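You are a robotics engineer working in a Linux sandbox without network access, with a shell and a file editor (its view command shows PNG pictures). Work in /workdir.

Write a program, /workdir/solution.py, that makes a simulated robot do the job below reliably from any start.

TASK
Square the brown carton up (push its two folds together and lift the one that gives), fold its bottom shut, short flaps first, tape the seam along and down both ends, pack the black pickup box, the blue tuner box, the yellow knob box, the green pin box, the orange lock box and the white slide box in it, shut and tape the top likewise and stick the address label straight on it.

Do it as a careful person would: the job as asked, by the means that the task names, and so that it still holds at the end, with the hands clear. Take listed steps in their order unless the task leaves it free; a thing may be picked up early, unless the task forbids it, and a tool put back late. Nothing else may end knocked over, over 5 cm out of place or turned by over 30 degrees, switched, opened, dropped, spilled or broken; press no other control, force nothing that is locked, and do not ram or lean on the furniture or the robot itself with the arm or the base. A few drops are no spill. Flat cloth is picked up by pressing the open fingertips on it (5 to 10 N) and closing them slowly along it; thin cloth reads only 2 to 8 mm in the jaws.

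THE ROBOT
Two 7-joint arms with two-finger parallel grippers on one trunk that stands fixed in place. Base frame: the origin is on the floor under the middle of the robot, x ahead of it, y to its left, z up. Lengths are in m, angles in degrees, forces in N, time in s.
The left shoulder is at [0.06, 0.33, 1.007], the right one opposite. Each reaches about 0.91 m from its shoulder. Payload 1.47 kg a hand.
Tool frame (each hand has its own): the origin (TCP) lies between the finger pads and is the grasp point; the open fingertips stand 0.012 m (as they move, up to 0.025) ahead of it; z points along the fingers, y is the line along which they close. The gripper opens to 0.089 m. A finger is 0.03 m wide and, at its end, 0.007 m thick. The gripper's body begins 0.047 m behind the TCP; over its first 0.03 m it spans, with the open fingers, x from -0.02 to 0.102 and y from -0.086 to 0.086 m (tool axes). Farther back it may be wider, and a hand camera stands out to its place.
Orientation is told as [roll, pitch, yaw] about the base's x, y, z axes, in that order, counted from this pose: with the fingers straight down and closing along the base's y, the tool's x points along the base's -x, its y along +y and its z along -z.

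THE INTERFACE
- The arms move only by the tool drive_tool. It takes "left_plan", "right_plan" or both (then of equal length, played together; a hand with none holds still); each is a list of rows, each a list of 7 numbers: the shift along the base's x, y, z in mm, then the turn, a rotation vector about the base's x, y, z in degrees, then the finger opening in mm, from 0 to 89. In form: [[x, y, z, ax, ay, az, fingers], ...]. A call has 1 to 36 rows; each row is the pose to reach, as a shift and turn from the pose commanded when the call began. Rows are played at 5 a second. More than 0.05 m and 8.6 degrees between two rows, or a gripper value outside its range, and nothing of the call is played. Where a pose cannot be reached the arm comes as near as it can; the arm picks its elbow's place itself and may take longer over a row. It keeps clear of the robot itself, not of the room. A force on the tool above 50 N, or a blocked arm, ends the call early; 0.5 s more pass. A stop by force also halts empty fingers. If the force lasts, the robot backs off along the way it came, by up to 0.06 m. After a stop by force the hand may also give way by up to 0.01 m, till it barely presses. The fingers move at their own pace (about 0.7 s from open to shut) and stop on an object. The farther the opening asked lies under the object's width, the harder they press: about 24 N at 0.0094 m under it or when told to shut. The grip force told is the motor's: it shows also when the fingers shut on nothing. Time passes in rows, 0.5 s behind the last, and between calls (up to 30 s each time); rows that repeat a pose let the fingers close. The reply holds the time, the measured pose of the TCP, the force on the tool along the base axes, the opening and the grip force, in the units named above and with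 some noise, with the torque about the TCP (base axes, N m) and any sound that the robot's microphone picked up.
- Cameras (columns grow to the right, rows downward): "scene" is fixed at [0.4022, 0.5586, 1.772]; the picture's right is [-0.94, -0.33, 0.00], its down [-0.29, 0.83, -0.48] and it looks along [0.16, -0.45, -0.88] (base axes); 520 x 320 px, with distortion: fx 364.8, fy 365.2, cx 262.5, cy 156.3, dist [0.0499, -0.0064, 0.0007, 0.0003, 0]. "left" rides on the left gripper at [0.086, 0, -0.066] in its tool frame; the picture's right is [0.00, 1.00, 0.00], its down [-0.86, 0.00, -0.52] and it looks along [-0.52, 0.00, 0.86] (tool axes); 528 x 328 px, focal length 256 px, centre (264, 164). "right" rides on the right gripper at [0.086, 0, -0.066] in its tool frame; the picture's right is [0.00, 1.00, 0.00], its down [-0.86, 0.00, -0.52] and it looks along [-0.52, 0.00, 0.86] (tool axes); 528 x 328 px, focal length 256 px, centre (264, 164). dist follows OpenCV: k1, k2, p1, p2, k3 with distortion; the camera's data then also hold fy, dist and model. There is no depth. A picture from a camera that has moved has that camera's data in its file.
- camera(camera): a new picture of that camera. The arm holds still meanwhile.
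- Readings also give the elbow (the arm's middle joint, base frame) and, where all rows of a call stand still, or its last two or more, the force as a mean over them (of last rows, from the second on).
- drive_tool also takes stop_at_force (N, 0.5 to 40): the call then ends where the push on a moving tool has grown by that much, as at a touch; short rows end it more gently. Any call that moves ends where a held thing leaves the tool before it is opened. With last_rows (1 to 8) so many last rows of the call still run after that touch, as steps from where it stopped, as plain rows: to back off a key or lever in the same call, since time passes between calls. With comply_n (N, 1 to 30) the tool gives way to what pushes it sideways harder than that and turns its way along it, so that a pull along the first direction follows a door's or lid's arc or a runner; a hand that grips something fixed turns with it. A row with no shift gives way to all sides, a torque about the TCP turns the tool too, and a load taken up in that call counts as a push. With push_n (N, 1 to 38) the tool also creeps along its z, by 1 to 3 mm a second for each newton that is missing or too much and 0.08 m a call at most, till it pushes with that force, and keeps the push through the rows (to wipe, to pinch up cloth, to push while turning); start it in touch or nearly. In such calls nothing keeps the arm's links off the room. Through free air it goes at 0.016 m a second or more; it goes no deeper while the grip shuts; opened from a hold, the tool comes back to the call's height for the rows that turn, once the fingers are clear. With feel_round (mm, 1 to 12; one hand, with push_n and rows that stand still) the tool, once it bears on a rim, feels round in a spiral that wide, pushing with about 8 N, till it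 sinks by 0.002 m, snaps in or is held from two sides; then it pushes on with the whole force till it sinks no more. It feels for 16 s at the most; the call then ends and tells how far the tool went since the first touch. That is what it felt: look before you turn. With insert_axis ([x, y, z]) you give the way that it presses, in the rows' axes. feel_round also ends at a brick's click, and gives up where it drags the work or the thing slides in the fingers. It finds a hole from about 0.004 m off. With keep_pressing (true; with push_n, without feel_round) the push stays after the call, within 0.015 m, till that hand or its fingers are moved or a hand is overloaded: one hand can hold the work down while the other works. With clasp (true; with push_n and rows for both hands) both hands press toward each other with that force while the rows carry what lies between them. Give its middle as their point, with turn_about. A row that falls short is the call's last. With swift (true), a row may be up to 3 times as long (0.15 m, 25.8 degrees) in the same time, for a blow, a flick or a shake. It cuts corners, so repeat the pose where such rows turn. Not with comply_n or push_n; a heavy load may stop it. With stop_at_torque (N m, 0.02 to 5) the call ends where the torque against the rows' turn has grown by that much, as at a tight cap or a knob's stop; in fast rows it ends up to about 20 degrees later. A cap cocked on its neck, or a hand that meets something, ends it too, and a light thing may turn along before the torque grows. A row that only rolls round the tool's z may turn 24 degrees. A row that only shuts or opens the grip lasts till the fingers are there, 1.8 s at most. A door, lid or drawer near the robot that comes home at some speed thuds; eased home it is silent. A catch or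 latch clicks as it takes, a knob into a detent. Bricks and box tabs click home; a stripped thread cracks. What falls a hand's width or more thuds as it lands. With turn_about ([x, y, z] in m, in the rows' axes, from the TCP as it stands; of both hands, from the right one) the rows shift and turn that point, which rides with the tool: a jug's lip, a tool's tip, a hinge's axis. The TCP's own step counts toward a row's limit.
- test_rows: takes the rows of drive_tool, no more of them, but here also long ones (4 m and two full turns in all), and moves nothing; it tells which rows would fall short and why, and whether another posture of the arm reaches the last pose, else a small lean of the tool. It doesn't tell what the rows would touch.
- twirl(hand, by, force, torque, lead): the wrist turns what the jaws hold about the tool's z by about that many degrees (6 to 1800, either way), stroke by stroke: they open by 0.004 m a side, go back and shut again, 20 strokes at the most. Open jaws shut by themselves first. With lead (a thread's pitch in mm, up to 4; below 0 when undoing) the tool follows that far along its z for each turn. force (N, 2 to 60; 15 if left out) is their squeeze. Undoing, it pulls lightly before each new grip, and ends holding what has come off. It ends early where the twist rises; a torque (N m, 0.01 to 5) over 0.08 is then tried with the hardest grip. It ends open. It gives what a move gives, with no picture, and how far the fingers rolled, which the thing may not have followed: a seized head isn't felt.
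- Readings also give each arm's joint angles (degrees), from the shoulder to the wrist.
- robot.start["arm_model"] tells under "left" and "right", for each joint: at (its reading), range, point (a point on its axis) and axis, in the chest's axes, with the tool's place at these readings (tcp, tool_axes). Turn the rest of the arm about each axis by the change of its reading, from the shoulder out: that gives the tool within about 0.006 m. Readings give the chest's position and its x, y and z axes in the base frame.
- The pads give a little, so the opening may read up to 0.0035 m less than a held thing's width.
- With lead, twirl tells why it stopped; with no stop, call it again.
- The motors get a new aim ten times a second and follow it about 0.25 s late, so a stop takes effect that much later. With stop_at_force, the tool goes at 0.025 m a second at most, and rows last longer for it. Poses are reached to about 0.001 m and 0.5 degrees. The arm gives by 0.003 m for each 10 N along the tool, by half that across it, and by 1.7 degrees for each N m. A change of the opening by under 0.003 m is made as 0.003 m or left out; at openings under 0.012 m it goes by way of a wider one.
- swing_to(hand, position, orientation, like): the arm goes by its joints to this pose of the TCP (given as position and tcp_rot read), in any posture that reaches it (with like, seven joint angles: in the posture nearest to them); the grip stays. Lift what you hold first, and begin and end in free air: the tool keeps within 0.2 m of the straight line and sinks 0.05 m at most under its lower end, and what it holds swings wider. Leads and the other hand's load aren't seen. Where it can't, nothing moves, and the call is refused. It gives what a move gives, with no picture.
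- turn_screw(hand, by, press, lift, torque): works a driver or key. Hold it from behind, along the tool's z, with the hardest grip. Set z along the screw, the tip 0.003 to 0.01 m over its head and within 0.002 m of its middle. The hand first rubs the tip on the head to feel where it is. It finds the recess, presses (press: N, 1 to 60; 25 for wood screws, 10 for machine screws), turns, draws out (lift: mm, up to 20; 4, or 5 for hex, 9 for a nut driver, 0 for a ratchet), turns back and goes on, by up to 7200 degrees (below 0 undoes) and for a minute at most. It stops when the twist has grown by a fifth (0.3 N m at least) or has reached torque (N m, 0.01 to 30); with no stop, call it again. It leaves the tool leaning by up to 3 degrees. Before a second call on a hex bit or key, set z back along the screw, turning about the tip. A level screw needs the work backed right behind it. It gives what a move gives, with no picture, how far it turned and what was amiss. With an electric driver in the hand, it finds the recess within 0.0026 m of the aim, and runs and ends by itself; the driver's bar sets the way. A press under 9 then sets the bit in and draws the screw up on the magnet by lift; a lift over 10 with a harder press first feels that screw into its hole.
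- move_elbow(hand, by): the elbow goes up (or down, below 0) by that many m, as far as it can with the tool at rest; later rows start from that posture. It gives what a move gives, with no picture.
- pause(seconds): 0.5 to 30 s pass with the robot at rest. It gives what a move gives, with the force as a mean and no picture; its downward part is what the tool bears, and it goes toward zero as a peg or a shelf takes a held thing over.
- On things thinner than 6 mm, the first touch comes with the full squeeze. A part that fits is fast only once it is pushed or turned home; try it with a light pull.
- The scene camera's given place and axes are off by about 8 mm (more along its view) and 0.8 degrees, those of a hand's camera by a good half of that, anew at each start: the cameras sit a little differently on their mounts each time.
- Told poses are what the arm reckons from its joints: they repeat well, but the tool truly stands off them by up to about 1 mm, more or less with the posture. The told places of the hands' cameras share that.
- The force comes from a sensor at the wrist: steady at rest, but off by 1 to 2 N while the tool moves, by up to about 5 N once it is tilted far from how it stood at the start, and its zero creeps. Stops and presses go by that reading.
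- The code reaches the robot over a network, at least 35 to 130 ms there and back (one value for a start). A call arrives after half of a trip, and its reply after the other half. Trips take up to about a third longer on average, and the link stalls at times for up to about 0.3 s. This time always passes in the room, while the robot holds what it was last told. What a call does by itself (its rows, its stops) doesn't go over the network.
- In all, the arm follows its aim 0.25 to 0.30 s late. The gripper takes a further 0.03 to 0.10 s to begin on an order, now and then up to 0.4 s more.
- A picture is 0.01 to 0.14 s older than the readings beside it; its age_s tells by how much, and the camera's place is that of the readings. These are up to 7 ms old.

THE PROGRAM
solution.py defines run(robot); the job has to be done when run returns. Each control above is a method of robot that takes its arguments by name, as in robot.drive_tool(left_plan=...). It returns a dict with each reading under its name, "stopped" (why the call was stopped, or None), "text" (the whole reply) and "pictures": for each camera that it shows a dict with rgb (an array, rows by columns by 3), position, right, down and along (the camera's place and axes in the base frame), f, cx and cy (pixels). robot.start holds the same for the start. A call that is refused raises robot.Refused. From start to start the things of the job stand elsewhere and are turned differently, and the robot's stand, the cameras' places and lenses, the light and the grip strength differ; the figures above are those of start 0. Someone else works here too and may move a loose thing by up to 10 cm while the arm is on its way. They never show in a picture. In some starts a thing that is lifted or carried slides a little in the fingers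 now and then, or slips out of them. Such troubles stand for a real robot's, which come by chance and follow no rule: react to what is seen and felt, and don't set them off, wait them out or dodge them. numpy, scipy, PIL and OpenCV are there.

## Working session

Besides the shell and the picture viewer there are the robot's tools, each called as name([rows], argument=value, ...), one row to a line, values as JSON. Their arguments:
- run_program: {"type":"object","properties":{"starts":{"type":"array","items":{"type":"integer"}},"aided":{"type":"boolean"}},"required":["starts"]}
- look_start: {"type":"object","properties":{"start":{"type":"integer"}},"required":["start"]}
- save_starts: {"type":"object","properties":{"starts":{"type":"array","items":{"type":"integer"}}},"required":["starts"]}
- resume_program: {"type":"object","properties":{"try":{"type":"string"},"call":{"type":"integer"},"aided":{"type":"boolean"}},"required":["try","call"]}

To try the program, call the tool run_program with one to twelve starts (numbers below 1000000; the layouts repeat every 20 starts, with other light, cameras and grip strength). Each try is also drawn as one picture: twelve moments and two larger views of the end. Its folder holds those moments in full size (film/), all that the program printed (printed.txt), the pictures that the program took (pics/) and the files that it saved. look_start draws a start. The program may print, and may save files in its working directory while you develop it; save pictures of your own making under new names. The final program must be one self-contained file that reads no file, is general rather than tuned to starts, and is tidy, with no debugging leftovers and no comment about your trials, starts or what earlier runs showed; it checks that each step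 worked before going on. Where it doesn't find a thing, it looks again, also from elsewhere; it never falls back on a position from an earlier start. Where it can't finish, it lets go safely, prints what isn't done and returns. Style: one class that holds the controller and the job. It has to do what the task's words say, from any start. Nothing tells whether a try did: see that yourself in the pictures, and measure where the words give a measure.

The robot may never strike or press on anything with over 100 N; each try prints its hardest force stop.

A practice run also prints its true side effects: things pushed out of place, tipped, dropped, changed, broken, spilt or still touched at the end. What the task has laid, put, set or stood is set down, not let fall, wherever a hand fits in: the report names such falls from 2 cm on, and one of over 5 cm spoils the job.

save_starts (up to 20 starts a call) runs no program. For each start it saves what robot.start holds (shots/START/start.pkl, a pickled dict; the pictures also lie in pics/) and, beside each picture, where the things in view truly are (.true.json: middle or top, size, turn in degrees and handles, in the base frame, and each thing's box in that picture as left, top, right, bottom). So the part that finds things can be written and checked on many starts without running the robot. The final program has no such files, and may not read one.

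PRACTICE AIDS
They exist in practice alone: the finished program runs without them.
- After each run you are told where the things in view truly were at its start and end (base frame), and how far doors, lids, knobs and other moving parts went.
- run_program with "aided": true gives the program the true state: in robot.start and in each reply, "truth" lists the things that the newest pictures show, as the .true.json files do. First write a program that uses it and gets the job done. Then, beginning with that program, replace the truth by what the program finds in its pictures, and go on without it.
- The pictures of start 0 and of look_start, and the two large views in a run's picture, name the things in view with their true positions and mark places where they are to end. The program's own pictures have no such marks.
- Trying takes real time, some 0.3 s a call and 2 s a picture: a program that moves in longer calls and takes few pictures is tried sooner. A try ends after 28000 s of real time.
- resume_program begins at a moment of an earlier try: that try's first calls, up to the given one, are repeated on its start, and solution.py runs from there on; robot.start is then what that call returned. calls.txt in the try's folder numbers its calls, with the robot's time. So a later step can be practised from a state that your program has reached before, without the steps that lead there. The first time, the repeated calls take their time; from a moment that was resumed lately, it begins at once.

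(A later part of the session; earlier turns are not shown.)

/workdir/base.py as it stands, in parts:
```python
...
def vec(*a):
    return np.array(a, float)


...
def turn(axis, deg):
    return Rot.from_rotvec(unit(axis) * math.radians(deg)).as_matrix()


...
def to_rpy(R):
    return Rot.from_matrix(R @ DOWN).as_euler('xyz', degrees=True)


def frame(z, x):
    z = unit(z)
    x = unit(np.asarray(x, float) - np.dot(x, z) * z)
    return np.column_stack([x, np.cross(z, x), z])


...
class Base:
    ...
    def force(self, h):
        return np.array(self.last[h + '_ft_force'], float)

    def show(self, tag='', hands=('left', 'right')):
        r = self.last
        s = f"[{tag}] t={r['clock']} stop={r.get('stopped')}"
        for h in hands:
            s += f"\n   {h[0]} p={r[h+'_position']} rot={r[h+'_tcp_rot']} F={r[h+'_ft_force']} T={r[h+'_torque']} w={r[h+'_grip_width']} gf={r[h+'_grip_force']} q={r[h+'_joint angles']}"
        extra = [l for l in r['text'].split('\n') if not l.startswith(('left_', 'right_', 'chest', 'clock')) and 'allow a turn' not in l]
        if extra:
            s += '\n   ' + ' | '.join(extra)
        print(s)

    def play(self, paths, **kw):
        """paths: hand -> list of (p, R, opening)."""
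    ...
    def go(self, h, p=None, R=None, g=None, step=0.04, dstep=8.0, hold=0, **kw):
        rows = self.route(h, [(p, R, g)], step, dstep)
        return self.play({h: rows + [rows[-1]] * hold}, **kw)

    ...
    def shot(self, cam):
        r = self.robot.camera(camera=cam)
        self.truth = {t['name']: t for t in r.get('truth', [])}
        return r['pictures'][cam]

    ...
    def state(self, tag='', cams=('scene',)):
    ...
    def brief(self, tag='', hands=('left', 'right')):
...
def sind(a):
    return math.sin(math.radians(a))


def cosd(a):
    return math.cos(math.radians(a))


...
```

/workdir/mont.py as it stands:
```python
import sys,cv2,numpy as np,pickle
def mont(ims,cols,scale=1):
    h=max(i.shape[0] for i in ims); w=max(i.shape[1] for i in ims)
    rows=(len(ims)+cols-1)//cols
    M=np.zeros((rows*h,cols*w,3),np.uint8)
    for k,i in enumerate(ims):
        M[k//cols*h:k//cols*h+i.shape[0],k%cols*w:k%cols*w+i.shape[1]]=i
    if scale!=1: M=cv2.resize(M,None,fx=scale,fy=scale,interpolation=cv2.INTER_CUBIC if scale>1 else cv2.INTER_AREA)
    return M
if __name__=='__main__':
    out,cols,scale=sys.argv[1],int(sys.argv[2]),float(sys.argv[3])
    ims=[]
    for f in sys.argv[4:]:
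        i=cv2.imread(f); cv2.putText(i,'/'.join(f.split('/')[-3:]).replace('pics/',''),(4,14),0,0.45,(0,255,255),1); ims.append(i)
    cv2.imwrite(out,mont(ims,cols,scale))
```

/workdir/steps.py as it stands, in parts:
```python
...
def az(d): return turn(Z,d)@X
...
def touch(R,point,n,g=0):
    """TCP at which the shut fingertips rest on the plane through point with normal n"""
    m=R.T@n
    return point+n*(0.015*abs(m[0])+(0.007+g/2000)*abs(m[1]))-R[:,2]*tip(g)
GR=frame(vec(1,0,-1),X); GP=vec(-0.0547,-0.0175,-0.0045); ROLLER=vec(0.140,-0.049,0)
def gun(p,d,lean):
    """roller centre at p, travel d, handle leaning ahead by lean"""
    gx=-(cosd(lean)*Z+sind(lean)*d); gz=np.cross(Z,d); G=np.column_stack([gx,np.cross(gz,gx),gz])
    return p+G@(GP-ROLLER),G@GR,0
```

View /workdir/v/m.png

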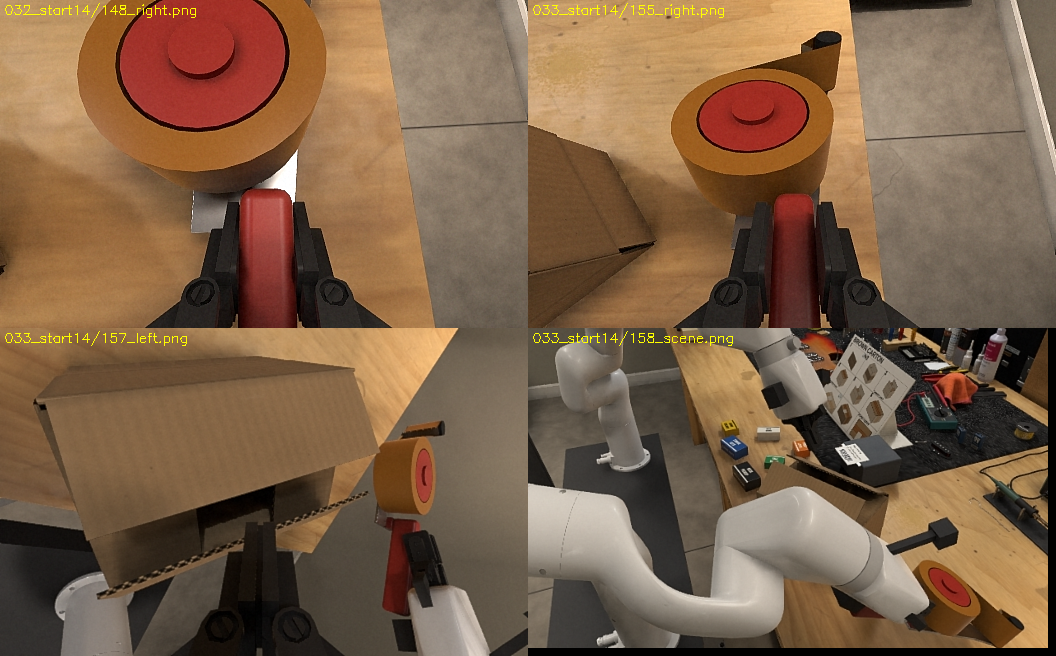

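```bash
cd /workdir; tail -2 runs/033_start14/calls.txt
cat > solution.py <<'EOF'
import sys; sys.path.insert(0,'/workdir')
from steps import *
def run(robot):
    b=Base(robot); b.g['right']=0; b.g['left']=0
    p=b.p['right'].copy(); p[2]=0.96
    b.go('right',p,step=0.02); p=p.copy(); p[2]=0.88
    b.go('right',p,step=0.006,stop_at_force=8); b.show('down',['right'])
    b.go('right',g=45,hold=3); b.go('right',b.p['right']+Z*0.06); b.shot('right'); G=b.truth['red tape gun']; print(G)
    gx=az(G['yaw']); c=vec(*G['centre']); be=42
    p=c+turn(Z,G['yaw'])@vec(-0.052,-0.019,0.001); R=frame(sind(be)*gx-cosd(be)*Z,gx)
    b.go('right',p+Z*0.05,R); b.go('right',p,step=0.02); b.go('right',g=0,hold=3)
    b.go('right',p+Z*0.2,step=0.015,hold=1); b.shot('right'); print(b.truth.get('red tape gun')); b.show('',['right'])
    C=vec(0.449,-0.304,1.012); u=az(-55); a=np.cross(Z,u)
    RL=frame(sind(30)*u-cosd(30)*Z,-u)
    print(to_rpy(RL),to_rpy(b.R['left']))
    RL=frame(sind(30)*u-cosd(30)*Z,u); print(to_rpy(RL))
    P=lambda z,g:(touch(RL,C-u*0.06+Z*z,Z,g),RL,g)
    b.go('left',*P(0.09,60)); b.go('left',*P(0.05,60)); b.state('',('left','scene'))
    b.play({'left':[P(z,g) for z,g in zip(np.linspace(0.045,0.0,10),np.linspace(60,40,10))]}); b.brief('held');b.state('',('left','scene'))
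EOF
```

```text
122 185.4 s camera
123 185.5 s camera
```

resume_program(try="runs/033_start14", call=123, aided=true)

```text
start 14: the program ran to its end; ended at 209 s after 17 calls; force stops 0; side effects: sh carton back bottom is still touched; sh carton front bottom is still touched; sh gun is still touched; picture: runs/034_start14/film.png
truly, at the start (base frame, m): brown carton middle [0.464, -0.237, 0.852], turned -79.0 degrees; black pickup box middle [0.36, -0.028, 0.866], turned -79.0 degrees; brown carton inside top [0.425, -0.244, 0.923], turned -79.0 degrees; blue tuner box middle [0.362, 0.112, 0.865], turned -70.0 degrees; yellow knob box middle [0.375, 0.217, 0.863], turned 93.0 degrees; green pin box middle [0.451, 0.009, 0.861], turned 152.0 degrees; orange lock box middle [0.543, 0.042, 0.863], turned -96.0 degrees; white slide box middle [0.478, 0.148, 0.865], turned 162.0 degrees; address label middle [0.62, -0.111, 0.932], turned -90.0 degrees; brown carton left bottom flap middle [0.381, -0.217, 0.858], turned to 0.0 degrees (shut 90.0, open 0.0); brown carton front bottom flap middle [0.384, -0.252, 0.852], turned to 0.0 degrees (shut 90.0, open 0.0); brown carton left wall middle [0.457, -0.203, 0.858], turned to 2.0 degrees (shut 90.0, open 0.0); brown carton back bottom flap middle [0.41, -0.39, 0.861], turned to 0.0 degrees (shut 90.0, open 0.0); brown carton left top flap middle [0.533, -0.188, 0.858], turned to 0.0 degrees (shut 90.0, open 0.0); brown carton back wall middle [0.49, -0.375, 0.861], turned to 178.0 degrees (shut 90.0, open 0.0); brown carton right bottom flap middle [0.42, -0.423, 0.854], turned to -0.0 degrees (shut 90.0, open 0.0)
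truly, at the end (base frame, m): brown carton middle [0.388, -0.344, 0.966], turned -55.0 degrees; black pickup box middle [0.36, -0.028, 0.866], turned -79.0 degrees; brown carton inside top [0.447, -0.303, 1.006], turned -55.0 degrees; blue tuner box middle [0.362, 0.112, 0.865], turned -70.0 degrees; yellow knob box middle [0.375, 0.217, 0.863], turned 93.0 degrees; green pin box middle [0.451, 0.009, 0.861], turned 152.0 degrees; orange lock box middle [0.543, 0.042, 0.863], turned -96.0 degrees; address label middle [0.62, -0.111, 0.932], turned -90.0 degrees; brown carton left bottom flap middle [0.408, -0.248, 1.007], turned to 91.6 degrees (shut 90.0, open 0.0); red tape gun middle [0.515, -0.584, 1.076], turned -3.0 degrees; brown carton front bottom flap middle [0.418, -0.324, 1.016], turned to 83.9 degrees (shut 90.0, open 0.0); brown carton left wall middle [0.389, -0.218, 0.966], turned to 87.2 degrees (shut 90.0, open 0.0); brown carton back bottom flap middle [0.481, -0.288, 1.016], turned to 84.0 degrees (shut 90.0, open 0.0); brown carton back wall middle [0.51, -0.268, 0.966], turned to 92.8 degrees (shut 90.0, open 0.0); brown carton right bottom flap middle [0.491, -0.363, 1.009], turned to 89.5 degrees (shut 90.0, open 0.0); brown carton front top flap middle [0.389, -0.343, 0.885], turned to 1.6 degrees (shut 90.0, open 0.0)
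truly, parts that move: brown carton left bottom flap turns from 90 (shut) to 0 (open) degrees: 0 at the start, 0 to 91.6 on the way, 91.6 at the end; brown carton front bottom flap turns from 90 (shut) to 0 (open) degrees: 0 at the start, 0 to 83.9 on the way, 83.9 at the end; brown carton left wall turns from 90 (shut) to 0 (open) degrees: 2 at the start, 2 to 87.2 on the way, 87.2 at the end; brown carton back bottom flap turns from 90 (shut) to 0 (open) degrees: 0 at the start, 0 to 90.3 on the way, 84 at the end; brown carton left top flap turns from 90 (shut) to 0 (open) degrees: 0 at the start, 0 to 0 on the way, 0 at the end; brown carton back wall turns from 90 (shut) to 0 (open) degrees: 178 at the start, 92.8 to 178 on the way, 92.8 at the end; brown carton right bottom flap turns from 90 (shut) to 0 (open) degrees: -0 at the start, -0 to 90 on the way, 89.5 at the end; brown carton right wall turns from 90 (shut) to 0 (open) degrees: 87.2 at the start, 87.2 to 87.2 on the way, 87.2 at the end
[down] t=190.4 stop=stopped in row 11 (right hand): the force on the tool changed by as much as was asked; the commanded pose now lies on the row's line, as far along as the tool got
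   r p=[0.4551, -0.5965, 0.9092] rot=[-0.3, 42.5, 176.6] F=[1.5, 0.3, -0.1] T=[-0.14, -0.3, -0.09] w=0.0221 gf=24.2 q=[38.7, -33.0, -85.1, 151.1, -23.9, 2.4, -27.5]
   stopped in row 11 (right hand): the force on the tool changed by as much as was asked; the commanded pose now lies on the row's line, as far along as the tool got
{'name': 'red tape gun', 'centre': [0.514, -0.583, 0.879], 'size': [0.307, 0.125, 0.058], 'yaw': -3.0, 'tilt': 0, 'foot_top_z': [0.85, 0.908], 'handles': [[0.419, -0.595, 0.879]]}
{'name': 'red tape gun', 'centre': [0.515, -0.584, 1.076], 'size': [0.307, 0.125, 0.058], 'yaw': -3.0, 'tilt': 5, 'foot_top_z': [1.034, 1.117], 'handles': [[0.421, -0.597, 1.083]]}
[] t=201.6 stop=None
   r p=[0.4612, -0.599, 1.0786] rot=[0.4, 41.5, 177.5] F=[0.3, 0.2, -4.5] T=[-0.11, 0.33, -0.04] w=0.0221 gf=24.7 q=[22.6, -41.0, -55.1, 135.4, -20.7, 33.9, -19.9]
[ 3.18055468e-15 -3.00000000e+01 -5.50000000e+01] [  29.9   -0.2 -146. ]
[  0.  30. 125.]
<> t=205.7 carton [0.388, -0.344, 0.966] yaw -55.0 tilt 90 | lbf=92 fbf=49 bbf=53 lw=87 bw=93 rbf=89 rw=87
[held] t=209.1 l: p=[0.4085, -0.2454, 1.0474] F=[0.3, -0.3, 7.7] r: p=[0.4611, -0.5988, 1.0784] F=[0.6, 1.1, -4.3] 
<> t=209.1 carton [0.388, -0.344, 0.966] yaw -55.0 tilt 90 | lbf=92 fbf=84 lw=87 bbf=84 bw=93 rbf=90 ftf=2
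```

```bash
cd /workdir; tail -1 runs/034_start14/calls.txt; sed -i 's/^GR=frame(vec(1,0,-1),X); GP=vec(-0.0547,-0.0175,-0.0045)/GR=frame(vec(sind(46),0,-cosd(46)),X); GP=vec(-0.053,-0.0178,-0.002)/' steps.py
cat > solution.py <<'EOF'
import sys; sys.path.insert(0,'/workdir')
from steps import *
def run(robot):
    b=Base(robot); b.g['right']=0; b.g['left']=40
    C=vec(0.448,-0.304,1.0135); u=az(-55); a=np.cross(Z,u)
    b.go('left',b.p['left']-Z*0.007,step=0.003); b.brief('held'); b.state('',('left','scene'))
    d=-u; E=C+u*0.109
    print(np.round(to_rpy(gun(E,d,0)[1])))
    b.go('right',b.p['right']+Z*0.12,step=0.02)
    b.go('right',*gun(E+u*0.07+Z*0.03,d,0),step=0.02,dstep=5); b.show('vert',['right']); b.shot('right'); print(b.truth.get('red tape gun'))
    b.go('right',*gun(E+u*0.025-Z*0.05,d,0),step=0.02); b.brief('near')
    b.go('right',*gun(E+u*0.0-Z*0.05,d,0),step=0.004,stop_at_force=5); b.brief('wall'); b.state('',('right','scene'))
    print(b.p['right']-gun(E+u*0.012-Z*0.05,d,0)[0])
    for k in range(3):
        b.go('right',b.p['right']+Z*0.015,step=0.005); b.brief('up'); b.shot('right')
    b.state('',('left','scene')); print(b.truth.keys())
EOF
```

```text
140 209.3 s camera
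```

resume_program(try="runs/034_start14", call=140, aided=true)

```text
start 14: the program ran to its end; ended at 228 s after 18 calls; force stops 0; side effects: sh carton back bottom is still touched; sh carton front bottom is still touched; sh gun is still touched; picture: runs/035_start14/film.png
truly, at the start (base frame, m): brown carton middle [0.464, -0.237, 0.852], turned -79.0 degrees; black pickup box middle [0.36, -0.028, 0.866], turned -79.0 degrees; brown carton inside top [0.425, -0.244, 0.923], turned -79.0 degrees; blue tuner box middle [0.362, 0.112, 0.865], turned -70.0 degrees; yellow knob box middle [0.375, 0.217, 0.863], turned 93.0 degrees; green pin box middle [0.451, 0.009, 0.861], turned 152.0 degrees; orange lock box middle [0.543, 0.042, 0.863], turned -96.0 degrees; white slide box middle [0.478, 0.148, 0.865], turned 162.0 degrees; address label middle [0.62, -0.111, 0.932], turned -90.0 degrees; brown carton left bottom flap middle [0.381, -0.217, 0.858], turned to 0.0 degrees (shut 90.0, open 0.0); brown carton front bottom flap middle [0.384, -0.252, 0.852], turned to 0.0 degrees (shut 90.0, open 0.0); brown carton left wall middle [0.457, -0.203, 0.858], turned to 2.0 degrees (shut 90.0, open 0.0); brown carton back bottom flap middle [0.41, -0.39, 0.861], turned to 0.0 degrees (shut 90.0, open 0.0); brown carton left top flap middle [0.533, -0.188, 0.858], turned to 0.0 degrees (shut 90.0, open 0.0); brown carton back wall middle [0.49, -0.375, 0.861], turned to 178.0 degrees (shut 90.0, open 0.0); brown carton right bottom flap middle [0.42, -0.423, 0.854], turned to -0.0 degrees (shut 90.0, open 0.0)
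truly, at the end (base frame, m): brown carton middle [0.389, -0.344, 0.966], turned -55.0 degrees; black pickup box middle [0.36, -0.028, 0.866], turned -79.0 degrees; brown carton inside top [0.448, -0.303, 1.006], turned -55.0 degrees; green pin box middle [0.451, 0.009, 0.861], turned 152.0 degrees; orange lock box middle [0.543, 0.042, 0.863], turned -96.0 degrees; white slide box middle [0.478, 0.148, 0.865], turned 162.0 degrees; address label middle [0.62, -0.111, 0.932], turned -90.0 degrees; brown carton left bottom flap middle [0.408, -0.248, 1.007], turned to 91.6 degrees (shut 90.0, open 0.0); red tape gun middle [0.545, -0.44, 1.152], turned -51.0 degrees; brown carton front bottom flap middle [0.418, -0.324, 1.015], turned to 85.0 degrees (shut 90.0, open 0.0); brown carton left wall middle [0.389, -0.218, 0.966], turned to 87.2 degrees (shut 90.0, open 0.0); brown carton back bottom flap middle [0.481, -0.288, 1.015], turned to 85.1 degrees (shut 90.0, open 0.0); brown carton back wall middle [0.51, -0.267, 0.966], turned to 92.8 degrees (shut 90.0, open 0.0); brown carton right bottom flap middle [0.491, -0.363, 1.008], turned to 89.8 degrees (shut 90.0, open 0.0); brown carton front top flap middle [0.389, -0.343, 0.885], turned to 1.5 degrees (shut 90.0, open 0.0); brown carton right wall middle [0.51, -0.393, 0.966], turned to 87.2 degrees (shut 90.0, open 0.0)
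truly, parts that move: brown carton left bottom flap turns from 90 (shut) to 0 (open) degrees: 0 at the start, 0 to 91.6 on the way, 91.6 at the end; brown carton front bottom flap turns from 90 (shut) to 0 (open) degrees: 0 at the start, 0 to 89.9 on the way, 85 at the end; brown carton left wall turns from 90 (shut) to 0 (open) degrees: 2 at the start, 2 to 87.2 on the way, 87.2 at the end; brown carton back bottom flap turns from 90 (shut) to 0 (open) degrees: 0 at the start, 0 to 90.1 on the way, 85.1 at the end; brown carton left top flap turns from 90 (shut) to 0 (open) degrees: 0 at the start, 0 to 0 on the way, 0 at the end; brown carton back wall turns from 90 (shut) to 0 (open) degrees: 178 at the start, 92.8 to 178 on the way, 92.8 at the end; brown carton right bottom flap turns from 90 (shut) to 0 (open) degrees: -0 at the start, -0 to 89.8 on the way, 89.8 at the end; brown carton right wall turns from 90 (shut) to 0 (open) degrees: 87.2 at the start, 87.2 to 87.2 on the way, 87.2 at the end
[held] t=210.6 l: p=[0.4083, -0.2457, 1.042] F=[-0.3, 0.8, 8.9] r: p=[0.4614, -0.5986, 1.0785] F=[0.4, 0.9, -4.2] 
<> t=210.6 carton [0.388, -0.344, 0.966] yaw -55.0 tilt 90 | lbf=92 lw=87 fbf=90 bbf=90 bw=93 rbf=90 ftf=2
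[ -0. -44.  35.]
[vert] t=219.8 stop=None
   r p=[0.57, -0.4749, 1.2369] rot=[0.1, -44.1, 34.7] F=[-0.1, 0.7, -4.1] T=[0.02, 0.07, -0.06] w=0.0221 gf=24.9 q=[16.0, -6.4, -43.8, 92.1, 35.8, 73.3, 112.2]
{'name': 'red tape gun', 'centre': [0.58, -0.489, 1.185], 'size': [0.307, 0.125, 0.058], 'yaw': 115.0, 'tilt': 90, 'foot_top_z': [1.031, 1.339], 'handles': [[0.57, -0.475, 1.278]]}
[near] t=221.5 l: p=[0.4083, -0.2457, 1.0419] F=[0.0, 0.4, 8.6] r: p=[0.5436, -0.4385, 1.1574] F=[0.0, 0.6, -4.4] 
[wall] t=223.6 l: p=[0.4079, -0.2453, 1.0465] F=[-1.7, 1.8, 5.7] r: p=[0.5338, -0.4256, 1.1583] F=[0.3, 0.1, -4.8] stopped in row 7 (right hand): the force on the tool changed by as much as was asked; the commanded pose now lies on the row's line, as far along as the tool got
<> t=223.6 carton [0.389, -0.344, 0.966] yaw -55.0 tilt 90 | lbf=92 fbf=85 lw=87 bbf=85 bw=93 rbf=90 ftf=2 rw=87
[-0.00313664  0.00192779  0.0018    ]
[up] t=225.1 l: p=[0.4079, -0.2454, 1.0466] F=[-1.1, 1.5, 5.7] r: p=[0.534, -0.4254, 1.1732] F=[0.0, 0.8, -4.3] 
[up] t=226.4 l: p=[0.4079, -0.2454, 1.0466] F=[-1.3, 1.4, 5.7] r: p=[0.5337, -0.4249, 1.1885] F=[0.1, -0.1, -4.3] 
[up] t=227.8 l: p=[0.4079, -0.2454, 1.0466] F=[-1.3, 1.3, 5.6] r: p=[0.534, -0.425, 1.2033] F=[0.3, 0.4, -4.6] 
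<> t=227.8 carton [0.389, -0.344, 0.966] yaw -55.0 tilt 90 | lbf=92 fbf=85 lw=87 bbf=85 bw=93 rbf=90 ftf=2 rw=87
dict_keys(['brown carton', 'black pickup box', 'brown carton inside', 'blue tuner box', 'yellow knob box', 'orange lock box', 'white slide box', 'address label', 'brown carton left bottom flap', 'red tape gun', 'brown carton front bottom flap', 'brown carton left wall', 'brown carton back bottom flap', 'brown carton back wall', 'brown carton right bottom flap', 'brown carton front top flap', 'green pin box', 'brown carton right wall'])
```

```bash
cd /workdir; cat runs/035_start14/calls.txt | tail -18 | tr '\n' ';'; python mont.py v/m.png 2 1 $(ls runs/035_start14/pics/*right.png | sed -n '2p;5p') $(ls runs/035_start14/pics/*.png | tail -2)
```

```text
141 210.6 s drive_tool;142 210.7 s camera;143 210.8 s camera;144 212.8 s drive_tool;145 219.8 s drive_tool;146 219.9 s camera;147 221.5 s drive_tool;148 223.6 s drive_tool;149 223.7 s camera;150 223.8 s camera;151 225.1 s drive_tool;152 225.2 s camera;153 226.4 s drive_tool;154 226.5 s camera;155 227.8 s drive_tool;156 227.9 s camera;157 228.0 s camera;158 228.1 s camera;
```

View /workdir/v/m.png

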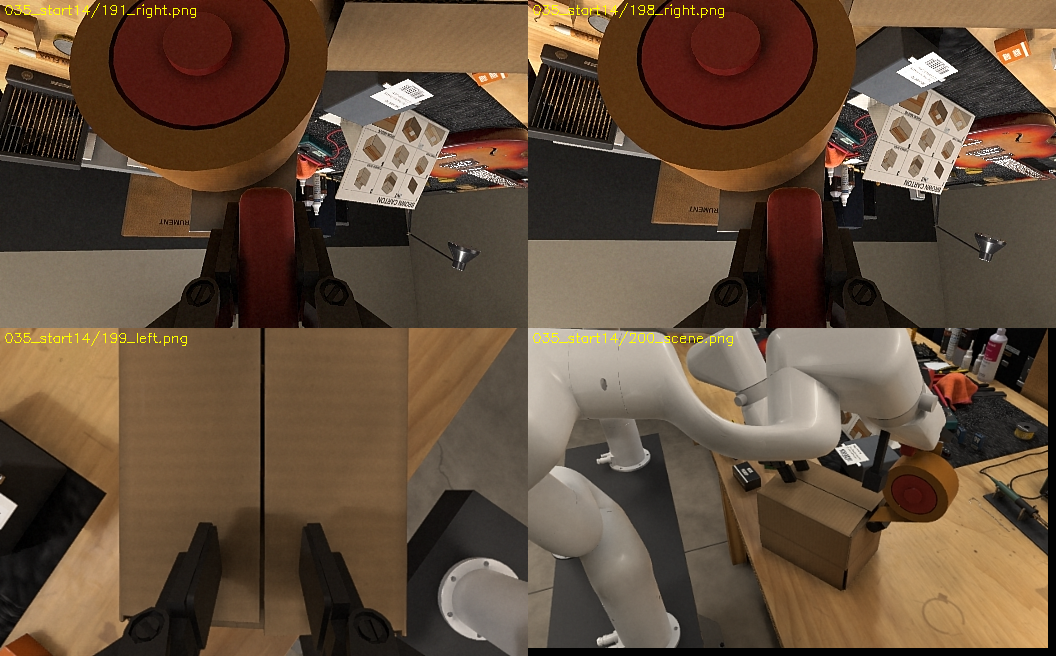

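```bash
cd /workdir
cat > solution.py <<'EOF'
import sys; sys.path.insert(0,'/workdir')
from steps import *
def run(robot):
    b=Base(robot); b.g['right']=0; b.g['left']=40
    C=vec(0.448,-0.304,1.0135); u=az(-55); a=np.cross(Z,u)
    d=-u; E=C+u*0.109
    def rep(t):
        r=b.last; print(t,'R',np.round([b.force('right')@u,b.force('right')@a,b.force('right')[2]],1),'T',round(np.array(r['right_torque'])@a,2),'w',r['right_grip_width'],r['right_grip_force'],'L',r['left_ft_force'],[l for l in r['text'].split('\n') if not l.startswith(('left_', 'right_', 'chest', 'clock')) and 'allow a turn' not in l])
    for s in (0.010,0.006,0.003,0.0):
        b.go('right',*gun(E+u*s-Z*0.05,d,0),step=0.004,hold=2); rep(s)
    for z in (-0.035,-0.02,-0.005):
        b.go('right',*gun(E+Z*z,d,0),step=0.004,hold=2); rep(z)
    b.state('',('scene',))
    for t in (30,60,90):
        b.go('right',*gun(E+(u*cosd(t)+Z*sind(t))*np.interp(t,[0,90],[0.001,0.008]),d,0),step=0.004,hold=2); rep(t)
    b.state('',('scene',))
    for s in (0.02,0.04,0.06):
        b.go('right',*gun(E+d*s+Z*0.008,d,0),step=0.005,hold=2); rep(s)
    b.state('',('left','scene'))
EOF
```

```text
(no output)
```

resume_program(try="runs/035_start14", call=147, aided=true)

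```text
start 14: the program ran to its end; ended at 243 s after 17 calls; force stops 0; side effects: sh carton back bottom is still touched; sh carton front bottom is still touched; sh gun is still touched; picture: runs/036_start14/film.png
truly, at the start (base frame, m): brown carton middle [0.464, -0.237, 0.852], turned -79.0 degrees; black pickup box middle [0.36, -0.028, 0.866], turned -79.0 degrees; brown carton inside top [0.425, -0.244, 0.923], turned -79.0 degrees; blue tuner box middle [0.362, 0.112, 0.865], turned -70.0 degrees; yellow knob box middle [0.375, 0.217, 0.863], turned 93.0 degrees; green pin box middle [0.451, 0.009, 0.861], turned 152.0 degrees; orange lock box middle [0.543, 0.042, 0.863], turned -96.0 degrees; white slide box middle [0.478, 0.148, 0.865], turned 162.0 degrees; address label middle [0.62, -0.111, 0.932], turned -90.0 degrees; brown carton left bottom flap middle [0.381, -0.217, 0.858], turned to 0.0 degrees (shut 90.0, open 0.0); brown carton front bottom flap middle [0.384, -0.252, 0.852], turned to 0.0 degrees (shut 90.0, open 0.0); brown carton left wall middle [0.457, -0.203, 0.858], turned to 2.0 degrees (shut 90.0, open 0.0); brown carton back bottom flap middle [0.41, -0.39, 0.861], turned to 0.0 degrees (shut 90.0, open 0.0); brown carton left top flap middle [0.533, -0.188, 0.858], turned to 0.0 degrees (shut 90.0, open 0.0); brown carton back wall middle [0.49, -0.375, 0.861], turned to 178.0 degrees (shut 90.0, open 0.0); brown carton right bottom flap middle [0.42, -0.423, 0.854], turned to -0.0 degrees (shut 90.0, open 0.0)
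truly, at the end (base frame, m): brown carton middle [0.389, -0.343, 0.966], turned -55.0 degrees; black pickup box middle [0.36, -0.028, 0.866], turned -79.0 degrees; brown carton inside top [0.447, -0.302, 1.006], turned -55.0 degrees; blue tuner box middle [0.362, 0.112, 0.865], turned -70.0 degrees; green pin box middle [0.451, 0.009, 0.861], turned 152.0 degrees; orange lock box middle [0.543, 0.042, 0.863], turned -96.0 degrees; white slide box middle [0.478, 0.148, 0.865], turned 162.0 degrees; address label middle [0.62, -0.111, 0.932], turned -90.0 degrees; brown carton left bottom flap middle [0.407, -0.247, 1.007], turned to 91.6 degrees (shut 90.0, open 0.0); red tape gun middle [0.506, -0.383, 1.167], turned -39.0 degrees; brown carton left wall middle [0.388, -0.217, 0.966], turned to 87.2 degrees (shut 90.0, open 0.0); brown carton front bottom flap middle [0.418, -0.323, 1.012], turned to 90.4 degrees (shut 90.0, open 0.0); brown carton back bottom flap middle [0.481, -0.287, 1.012], turned to 90.3 degrees (shut 90.0, open 0.0); brown carton back wall middle [0.51, -0.266, 0.966], turned to 92.8 degrees (shut 90.0, open 0.0); brown carton right bottom flap middle [0.492, -0.362, 1.008], turned to 90.3 degrees (shut 90.0, open 0.0); brown carton front top flap middle [0.39, -0.343, 0.885], turned to 1.5 degrees (shut 90.0, open 0.0)
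truly, parts that move: brown carton left bottom flap turns from 90 (shut) to 0 (open) degrees: 0 at the start, 0 to 91.6 on the way, 91.6 at the end; brown carton front bottom flap turns from 90 (shut) to 0 (open) degrees: 0 at the start, 0 to 90.4 on the way, 90.4 at the end; brown carton left wall turns from 90 (shut) to 0 (open) degrees: 2 at the start, 2 to 87.2 on the way, 87.2 at the end; brown carton back bottom flap turns from 90 (shut) to 0 (open) degrees: 0 at the start, 0 to 90.3 on the way, 90.3 at the end; brown carton left top flap turns from 90 (shut) to 0 (open) degrees: 0 at the start, 0 to 0 on the way, 0 at the end; brown carton back wall turns from 90 (shut) to 0 (open) degrees: 178 at the start, 92.8 to 178 on the way, 92.8 at the end; brown carton right bottom flap turns from 90 (shut) to 0 (open) degrees: -0 at the start, -0 to 90.3 on the way, 90.3 at the end; brown carton front top flap turns from 90 (shut) to 0 (open) degrees: 1.6 at the start, 1.5 to 1.6 on the way, 1.5 at the end
0.01 R [ 2.5  0.3 -4.7] T -0.48 w 0.0221 25.1 L [-0.3, 1.0, 8.8] []
0.006 R [ 4.1  0.2 -4.3] T -0.76 w 0.0221 25.2 L [-0.6, 1.1, 8.8] []
0.003 R [ 5.   0.3 -4.6] T -1.03 w 0.0225 25.3 L [-1.0, 2.0, 9.0] []
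0.0 R [ 5.7  0.3 -4.2] T -1.24 w 0.0225 25.0 L [-1.4, 2.5, 9.2] []
-0.035 R [ 6.5 -0.1 -5.3] T -1.15 w 0.0225 24.4 L [-2.0, 3.3, 9.2] ['heard: rip']
-0.02 R [ 6.   0.3 -5.3] T -1.13 w 0.0225 25.4 L [-2.2, 3.5, 9.1] []
-0.005 R [ 5.8  0.1 -5. ] T -1.11 w 0.0225 24.4 L [-2.4, 4.0, 9.3] ['heard: rip']
<> t=232.6 carton [0.389, -0.343, 0.967] yaw -55.0 tilt 90 | lbf=92 lw=87 fbf=90 bbf=90 bw=93 rbf=90 ftf=2 rw=87 rtf=-0
30 R [ 3.4  0.3 -1.9] T -0.59 w 0.0225 24.6 L [-1.7, 2.8, 8.9] ['heard: rip']
60 R [ 2.8  0.6 -2.9] T -0.45 w 0.0225 25.3 L [-1.8, 2.8, 8.9] []
90 R [ 2.9  0.4 -2.6] T -0.55 w 0.0225 25.2 L [-1.7, 2.9, 8.9] []
<> t=236.8 carton [0.389, -0.343, 0.966] yaw -55.0 tilt 90 | lbf=92 lw=87 fbf=90 bbf=90 bw=93 rbf=90 ftf=2 rw=87
0.02 R [0.3 0.5 3.1] T 0.09 w 0.0221 24.7 L [-1.3, 2.3, 8.7] []
0.04 R [0.3 0.3 3. ] T 0.07 w 0.0221 24.3 L [-1.5, 2.5, 8.8] ['heard: rip']
0.06 R [0.5 0.7 2.8] T 0.11 w 0.0221 24.8 L [-1.4, 2.4, 8.6] ['heard: rip']
<> t=242.7 carton [0.389, -0.343, 0.966] yaw -55.0 tilt 90 | lbf=92 lw=87 fbf=90 bbf=90 bw=93 rbf=90 ftf=2 rw=87
```

```bash
cd /workdir; tail -1 runs/036_start14/calls.txt; python - <<'EOF'
import glob,cv2
from mont import mont
f=sorted(glob.glob('runs/036_start14/pics/*.png'))
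print(f)
sc=[cv2.resize(cv2.imread(x)[130:294,210:474],None,fx=2,fy=2,interpolation=cv2.INTER_CUBIC) for x in f if 'scene' in x][-3:]
cv2.imwrite('v/m.png',mont(sc+[cv2.imread([x for x in f if 'left' in x][-1])],2))
EOF
```

```text
164 242.9 s camera
['runs/036_start14/pics/199_scene.png', 'runs/036_start14/pics/203_scene.png', 'runs/036_start14/pics/207_left.png', 'runs/036_start14/pics/208_scene.png']
```

View /workdir/v/m.png

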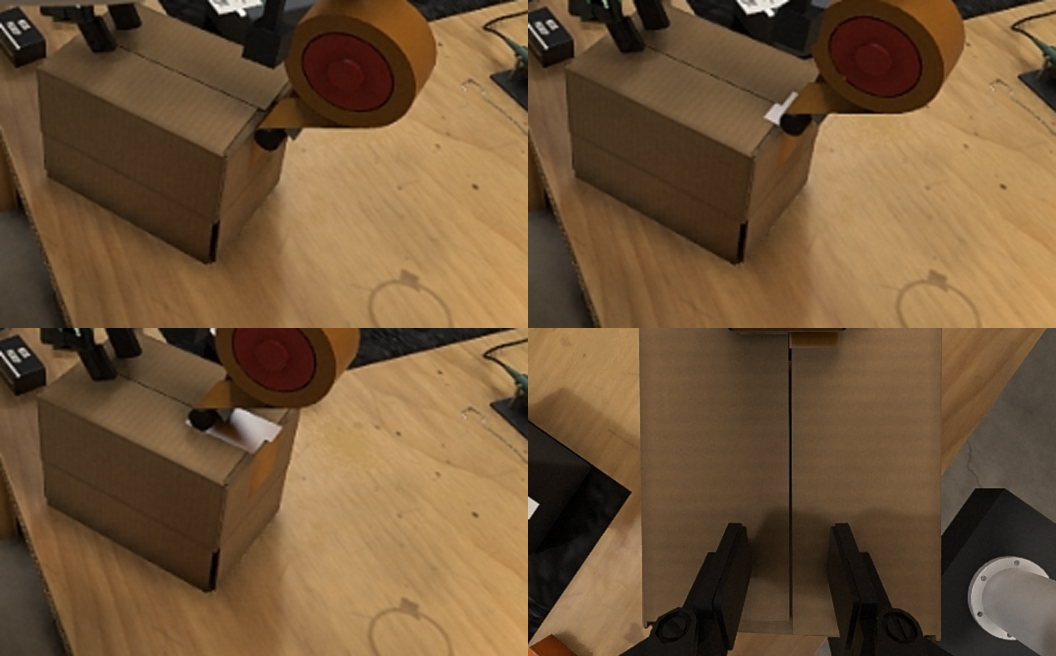

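```bash
cd /workdir
cat >> steps.py <<'EOF'
def sounds(r): return [l for l in r['text'].split('\n') if not l.startswith(('left_', 'right_', 'chest', 'clock')) and 'allow a turn' not in l]
EOF
cat > solution.py <<'EOF'
import sys; sys.path.insert(0,'/workdir')
from steps import *
def run(robot):
    b=Base(robot); b.g['right']=0; b.g['left']=40
    C=vec(0.447,-0.303,1.0135); u=az(-55); a=np.cross(Z,u)
    d=-u; E=C+u*0.109; F=C-u*0.109
    def rep(t):
        r=b.last; print(t,'R',np.round([b.force('right')@u,b.force('right')@a,b.force('right')[2]],1),'T',round(np.array(r['right_torque'])@a,2),'w',r['right_grip_width'],'L',r['left_ft_force'],sounds(r))
    b.go('right',*gun(E+d*0.06+Z*0.008,d,0)); 
    b.go('left',b.p['left']+Z*0.04,step=0.01); rep('free'); b.state('',('left',))
    RL=frame(sind(30)*u-cosd(30)*Z-a*0.3,a)
    P=lambda z:(touch(RL,C+a*0.062+u*0.0+Z*z,Z),RL,0)
    b.go('left',b.p['left']+a*0.1-u*0.02); b.go('left',*P(0.04)); b.go('left',*P(-0.007),step=0.005); rep('pin'); b.state('',('left','scene'))
    for s in (0.11,0.16,0.21):
        b.go('right',*gun(E+d*s+Z*0.008,d,np.interp(s,[0.06,0.21],[0,55])),step=0.01,dstep=4,hold=1); rep(s)
    b.state('',('left','scene'))
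EOF
```

```text
(no output)
```

resume_program(try="runs/036_start14", call=164, aided=true)

```text
start 14: the program ran to its end; ended at 263 s after 13 calls; force stops 0; side effects: sh carton back is still touched; sh carton back bottom is still touched; sh gun is still touched; picture: runs/037_start14/film.png
truly, at the start (base frame, m): brown carton middle [0.464, -0.237, 0.852], turned -79.0 degrees; black pickup box middle [0.36, -0.028, 0.866], turned -79.0 degrees; brown carton inside top [0.425, -0.244, 0.923], turned -79.0 degrees; blue tuner box middle [0.362, 0.112, 0.865], turned -70.0 degrees; yellow knob box middle [0.375, 0.217, 0.863], turned 93.0 degrees; green pin box middle [0.451, 0.009, 0.861], turned 152.0 degrees; orange lock box middle [0.543, 0.042, 0.863], turned -96.0 degrees; white slide box middle [0.478, 0.148, 0.865], turned 162.0 degrees; address label middle [0.62, -0.111, 0.932], turned -90.0 degrees; brown carton left bottom flap middle [0.381, -0.217, 0.858], turned to 0.0 degrees (shut 90.0, open 0.0); brown carton front bottom flap middle [0.384, -0.252, 0.852], turned to 0.0 degrees (shut 90.0, open 0.0); brown carton left wall middle [0.457, -0.203, 0.858], turned to 2.0 degrees (shut 90.0, open 0.0); brown carton back bottom flap middle [0.41, -0.39, 0.861], turned to 0.0 degrees (shut 90.0, open 0.0); brown carton left top flap middle [0.533, -0.188, 0.858], turned to 0.0 degrees (shut 90.0, open 0.0); brown carton back wall middle [0.49, -0.375, 0.861], turned to 178.0 degrees (shut 90.0, open 0.0); brown carton right bottom flap middle [0.42, -0.423, 0.854], turned to -0.0 degrees (shut 90.0, open 0.0)
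truly, at the end (base frame, m): brown carton middle [0.389, -0.343, 0.966], turned -55.0 degrees; black pickup box middle [0.36, -0.028, 0.866], turned -79.0 degrees; brown carton inside top [0.448, -0.302, 1.006], turned -55.0 degrees; blue tuner box middle [0.362, 0.112, 0.865], turned -70.0 degrees; yellow knob box middle [0.375, 0.217, 0.863], turned 93.0 degrees; green pin box middle [0.451, 0.009, 0.861], turned 152.0 degrees; orange lock box middle [0.543, 0.042, 0.863], turned -96.0 degrees; white slide box middle [0.478, 0.148, 0.865], turned 162.0 degrees; address label middle [0.62, -0.111, 0.932], turned -90.0 degrees; brown carton back bottom flap middle [0.481, -0.286, 1.012], turned to 90.3 degrees (shut 90.0, open 0.0); brown carton back wall middle [0.51, -0.266, 0.966], turned to 92.8 degrees (shut 90.0, open 0.0); red tape gun middle [0.339, -0.145, 1.143], turned -56.0 degrees; brown carton left bottom flap middle [0.407, -0.247, 1.007], turned to 91.5 degrees (shut 90.0, open 0.0); brown carton front bottom flap middle [0.418, -0.322, 1.012], turned to 90.4 degrees (shut 90.0, open 0.0); brown carton right bottom flap middle [0.492, -0.362, 1.008], turned to 90.3 degrees (shut 90.0, open 0.0); brown carton left wall middle [0.388, -0.217, 0.966], turned to 87.2 degrees (shut 90.0, open 0.0)
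truly, parts that move: brown carton left bottom flap turns from 90 (shut) to 0 (open) degrees: 0 at the start, 0 to 91.6 on the way, 91.5 at the end; brown carton front bottom flap turns from 90 (shut) to 0 (open) degrees: 0 at the start, 0 to 90.4 on the way, 90.4 at the end; brown carton left wall turns from 90 (shut) to 0 (open) degrees: 2 at the start, 2 to 87.2 on the way, 87.2 at the end; brown carton back bottom flap turns from 90 (shut) to 0 (open) degrees: 0 at the start, 0 to 90.3 on the way, 90.3 at the end; brown carton left top flap turns from 90 (shut) to 0 (open) degrees: 0 at the start, 0 to 0 on the way, 0 at the end; brown carton back wall turns from 90 (shut) to 0 (open) degrees: 178 at the start, 92.8 to 178 on the way, 92.8 at the end; brown carton right bottom flap turns from 90 (shut) to 0 (open) degrees: -0 at the start, -0 to 90.3 on the way, 90.3 at the end; brown carton front top flap turns from 90 (shut) to 0 (open) degrees: 1.6 at the start, 1.5 to 1.6 on the way, 1.5 at the end
free R [1.  0.9 8.5] T 0.18 w 0.0221 L [-0.1, 0.0, -0.4] []
<> t=245.4 carton [0.389, -0.343, 0.966] yaw -55.0 tilt 90 | lbf=92 fbf=90 bbf=90 lw=87 bw=93 rbf=90 rw=87 ftf=2
pin R [1.1 0.9 7.9] T 0.2 w 0.0221 L [-2.0, 1.5, 10.1] []
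<> t=253.2 carton [0.389, -0.343, 0.966] yaw -55.0 tilt 90 | bbf=90 bw=93 fbf=90 rbf=90 btf=1 rw=87 ltf=0 rtf=-0 lbf=92
0.11 R [1.1 0.5 6.7] T -0.54 w 0.0221 L [-2.3, 3.3, 10.6] ['heard: rip']
0.16 R [1.  1.  4.8] T -0.82 w 0.0221 L [-2.3, 3.2, 10.6] ['heard: rip, rip']
0.21 R [0.1 1.2 4.3] T -1.05 w 0.0225 L [-1.8, 3.2, 10.5] ['heard: rip, rip']
<> t=263.0 carton [0.389, -0.343, 0.966] yaw -55.0 tilt 90 | bbf=90 bw=93 lbf=92 fbf=90 rbf=90 btf=1 rw=87 ltf=0
```

```bash
cd /workdir; tail -1 runs/037_start14/calls.txt
cat > solution.py <<'EOF'
import sys; sys.path.insert(0,'/workdir')
from steps import *
def run(robot):
    b=Base(robot); b.g['right']=0; b.g['left']=0
    C=vec(0.448,-0.302,1.0135); u=az(-55); a=np.cross(Z,u)
    d=-u; E=C+u*0.109; F=C-u*0.109
    def rep(t):
        r=b.last; print(t,'R',np.round([b.force('right')@u,b.force('right')@a,b.force('right')[2]],1),'T',round(np.array(r['right_torque'])@a,2),'w',r['right_grip_width'],'L',r['left_ft_force'],sounds(r))
    for t in (90,60,30,0):
        b.go('right',*gun(F+(d*cosd(t)+Z*sind(t))*np.interp(t,[0,90],[0.005,0.006]),d,np.interp(t,[0,90],[65,55])),step=0.004,dstep=3,hold=1); rep(t)
    for z in (0.02,0.04,0.055):
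        b.go('right',*gun(F+d*0.005-Z*z,d,65),step=0.005,hold=1); rep(z)
    b.state('',('right','scene'))
    for s in (0.02,0.04):
        b.go('right',*gun(F+d*s-Z*0.055,d,65),step=0.005,hold=1); rep(s)
    b.state('',('right','scene','left'))
EOF
```

```text
177 263.2 s camera
```

resume_program(try="runs/037_start14", call=177, aided=true)

```text
start 14: the program ran to its end; ended at 279 s after 14 calls; force stops 0; side effects: sh carton back is still touched; sh carton back bottom is still touched; sh gun is still touched; picture: runs/038_start14/film.png
truly, at the start (base frame, m): brown carton middle [0.464, -0.237, 0.852], turned -79.0 degrees; black pickup box middle [0.36, -0.028, 0.866], turned -79.0 degrees; brown carton inside top [0.425, -0.244, 0.923], turned -79.0 degrees; blue tuner box middle [0.362, 0.112, 0.865], turned -70.0 degrees; yellow knob box middle [0.375, 0.217, 0.863], turned 93.0 degrees; green pin box middle [0.451, 0.009, 0.861], turned 152.0 degrees; orange lock box middle [0.543, 0.042, 0.863], turned -96.0 degrees; white slide box middle [0.478, 0.148, 0.865], turned 162.0 degrees; address label middle [0.62, -0.111, 0.932], turned -90.0 degrees; brown carton left bottom flap middle [0.381, -0.217, 0.858], turned to 0.0 degrees (shut 90.0, open 0.0); brown carton front bottom flap middle [0.384, -0.252, 0.852], turned to 0.0 degrees (shut 90.0, open 0.0); brown carton left wall middle [0.457, -0.203, 0.858], turned to 2.0 degrees (shut 90.0, open 0.0); brown carton back bottom flap middle [0.41, -0.39, 0.861], turned to 0.0 degrees (shut 90.0, open 0.0); brown carton left top flap middle [0.533, -0.188, 0.858], turned to 0.0 degrees (shut 90.0, open 0.0); brown carton back wall middle [0.49, -0.375, 0.861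], turned to 178.0 degrees (shut 90.0, open 0.0); brown carton right bottom flap middle [0.42, -0.423, 0.854], turned to -0.0 degrees (shut 90.0, open 0.0)
truly, at the end (base frame, m): brown carton middle [0.391, -0.345, 0.966], turned -54.0 degrees; black pickup box middle [0.36, -0.028, 0.866], turned -79.0 degrees; brown carton inside top [0.449, -0.303, 1.006], turned -54.0 degrees; blue tuner box middle [0.362, 0.112, 0.865], turned -70.0 degrees; yellow knob box middle [0.375, 0.217, 0.863], turned 93.0 degrees; green pin box middle [0.451, 0.009, 0.861], turned 152.0 degrees; orange lock box middle [0.543, 0.042, 0.863], turned -96.0 degrees; white slide box middle [0.478, 0.148, 0.865], turned 162.0 degrees; address label middle [0.62, -0.111, 0.932], turned -90.0 degrees; brown carton back bottom flap middle [0.482, -0.288, 1.012], turned to 90.2 degrees (shut 90.0, open 0.0); brown carton back wall middle [0.511, -0.267, 0.966], turned to 92.8 degrees (shut 90.0, open 0.0); red tape gun middle [0.302, -0.093, 1.056], turned -57.0 degrees; brown carton left bottom flap middle [0.408, -0.249, 1.007], turned to 91.5 degrees (shut 90.0, open 0.0); brown carton front bottom flap middle [0.42, -0.325, 1.012], turned to 90.3 degrees (shut 90.0, open 0.0); brown carton right bottom flap middle [0.494, -0.363, 1.008], turned to 90.3 degrees (shut 90.0, open 0.0); brown carton back top flap middle [0.51, -0.267, 0.885], turned to 0.7 degrees (shut 90.0, open 0.0)
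truly, parts that move: brown carton left bottom flap turns from 90 (shut) to 0 (open) degrees: 0 at the start, 0 to 91.6 on the way, 91.5 at the end; brown carton front bottom flap turns from 90 (shut) to 0 (open) degrees: 0 at the start, 0 to 90.4 on the way, 90.3 at the end; brown carton left wall turns from 90 (shut) to 0 (open) degrees: 2 at the start, 2 to 87.2 on the way, 87.2 at the end; brown carton back bottom flap turns from 90 (shut) to 0 (open) degrees: 0 at the start, 0 to 90.3 on the way, 90.2 at the end; brown carton left top flap turns from 90 (shut) to 0 (open) degrees: 0 at the start, 0 to 0 on the way, 0 at the end; brown carton back wall turns from 90 (shut) to 0 (open) degrees: 178 at the start, 92.8 to 178 on the way, 92.8 at the end; brown carton right bottom flap turns from 90 (shut) to 0 (open) degrees: -0 at the start, -0 to 90.3 on the way, 90.3 at the end; brown carton front top flap turns from 90 (shut) to 0 (open) degrees: 1.5 at the start, 1.5 to 1.5 on the way, 1.5 at the end
90 R [-2.2  1.2 -4.1] T 0.61 w 0.0221 L [-0.3, 0.0, 10.0] ['heard: rip']
60 R [-0.8  0.7 -3.9] T 0.37 w 0.0221 L [-0.5, 0.3, 10.2] []
30 R [ 0.1  1.  -4.2] T 0.31 w 0.0221 L [-0.5, 0.2, 10.0] []
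0 R [-0.1  1.1 -4. ] T 0.33 w 0.0221 L [-0.4, 0.1, 10.2] []
0.02 R [ 0.1  1.4 -4.4] T 0.31 w 0.0221 L [-0.4, 0.0, 10.1] []
0.04 R [ 0.   0.9 -3.8] T 0.34 w 0.0221 L [-0.2, 0.2, 10.0] []
0.055 R [-0.2  1.4 -3.7] T 0.34 w 0.0221 L [-0.3, 0.2, 10.0] []
<> t=275.6 carton [0.391, -0.345, 0.966] yaw -54.0 tilt 90 | bbf=90 bw=93 lbf=92 fbf=90 rbf=90 lw=87
0.02 R [-0.3  1.1 -3.8] T 0.33 w 0.0221 L [-0.1, 0.0, 9.9] []
0.04 R [ 0.4  0.9 -3.6] T 0.38 w 0.0221 L [-0.1, 0.1, 10.0] []
<> t=279.1 carton [0.391, -0.345, 0.966] yaw -54.0 tilt 90 | bbf=90 bw=93 lbf=92 fbf=90 rbf=90 lw=87 btf=1
```

```bash
cd /workdir; tail -14 runs/038_start14/calls.txt | tr '\n' ';'; python mont.py v/m.png 2 1 $(ls runs/038_start14/pics/*.png | tail -4)
```

```text
178 265.4 s drive_tool;179 267.2 s drive_tool;180 268.8 s drive_tool;181 270.5 s drive_tool;182 272.3 s drive_tool;183 274.1 s drive_tool;184 275.6 s drive_tool;185 275.7 s camera;186 275.8 s camera;187 277.3 s drive_tool;188 279.1 s drive_tool;189 279.2 s camera;190 279.3 s camera;191 279.4 s camera;
```

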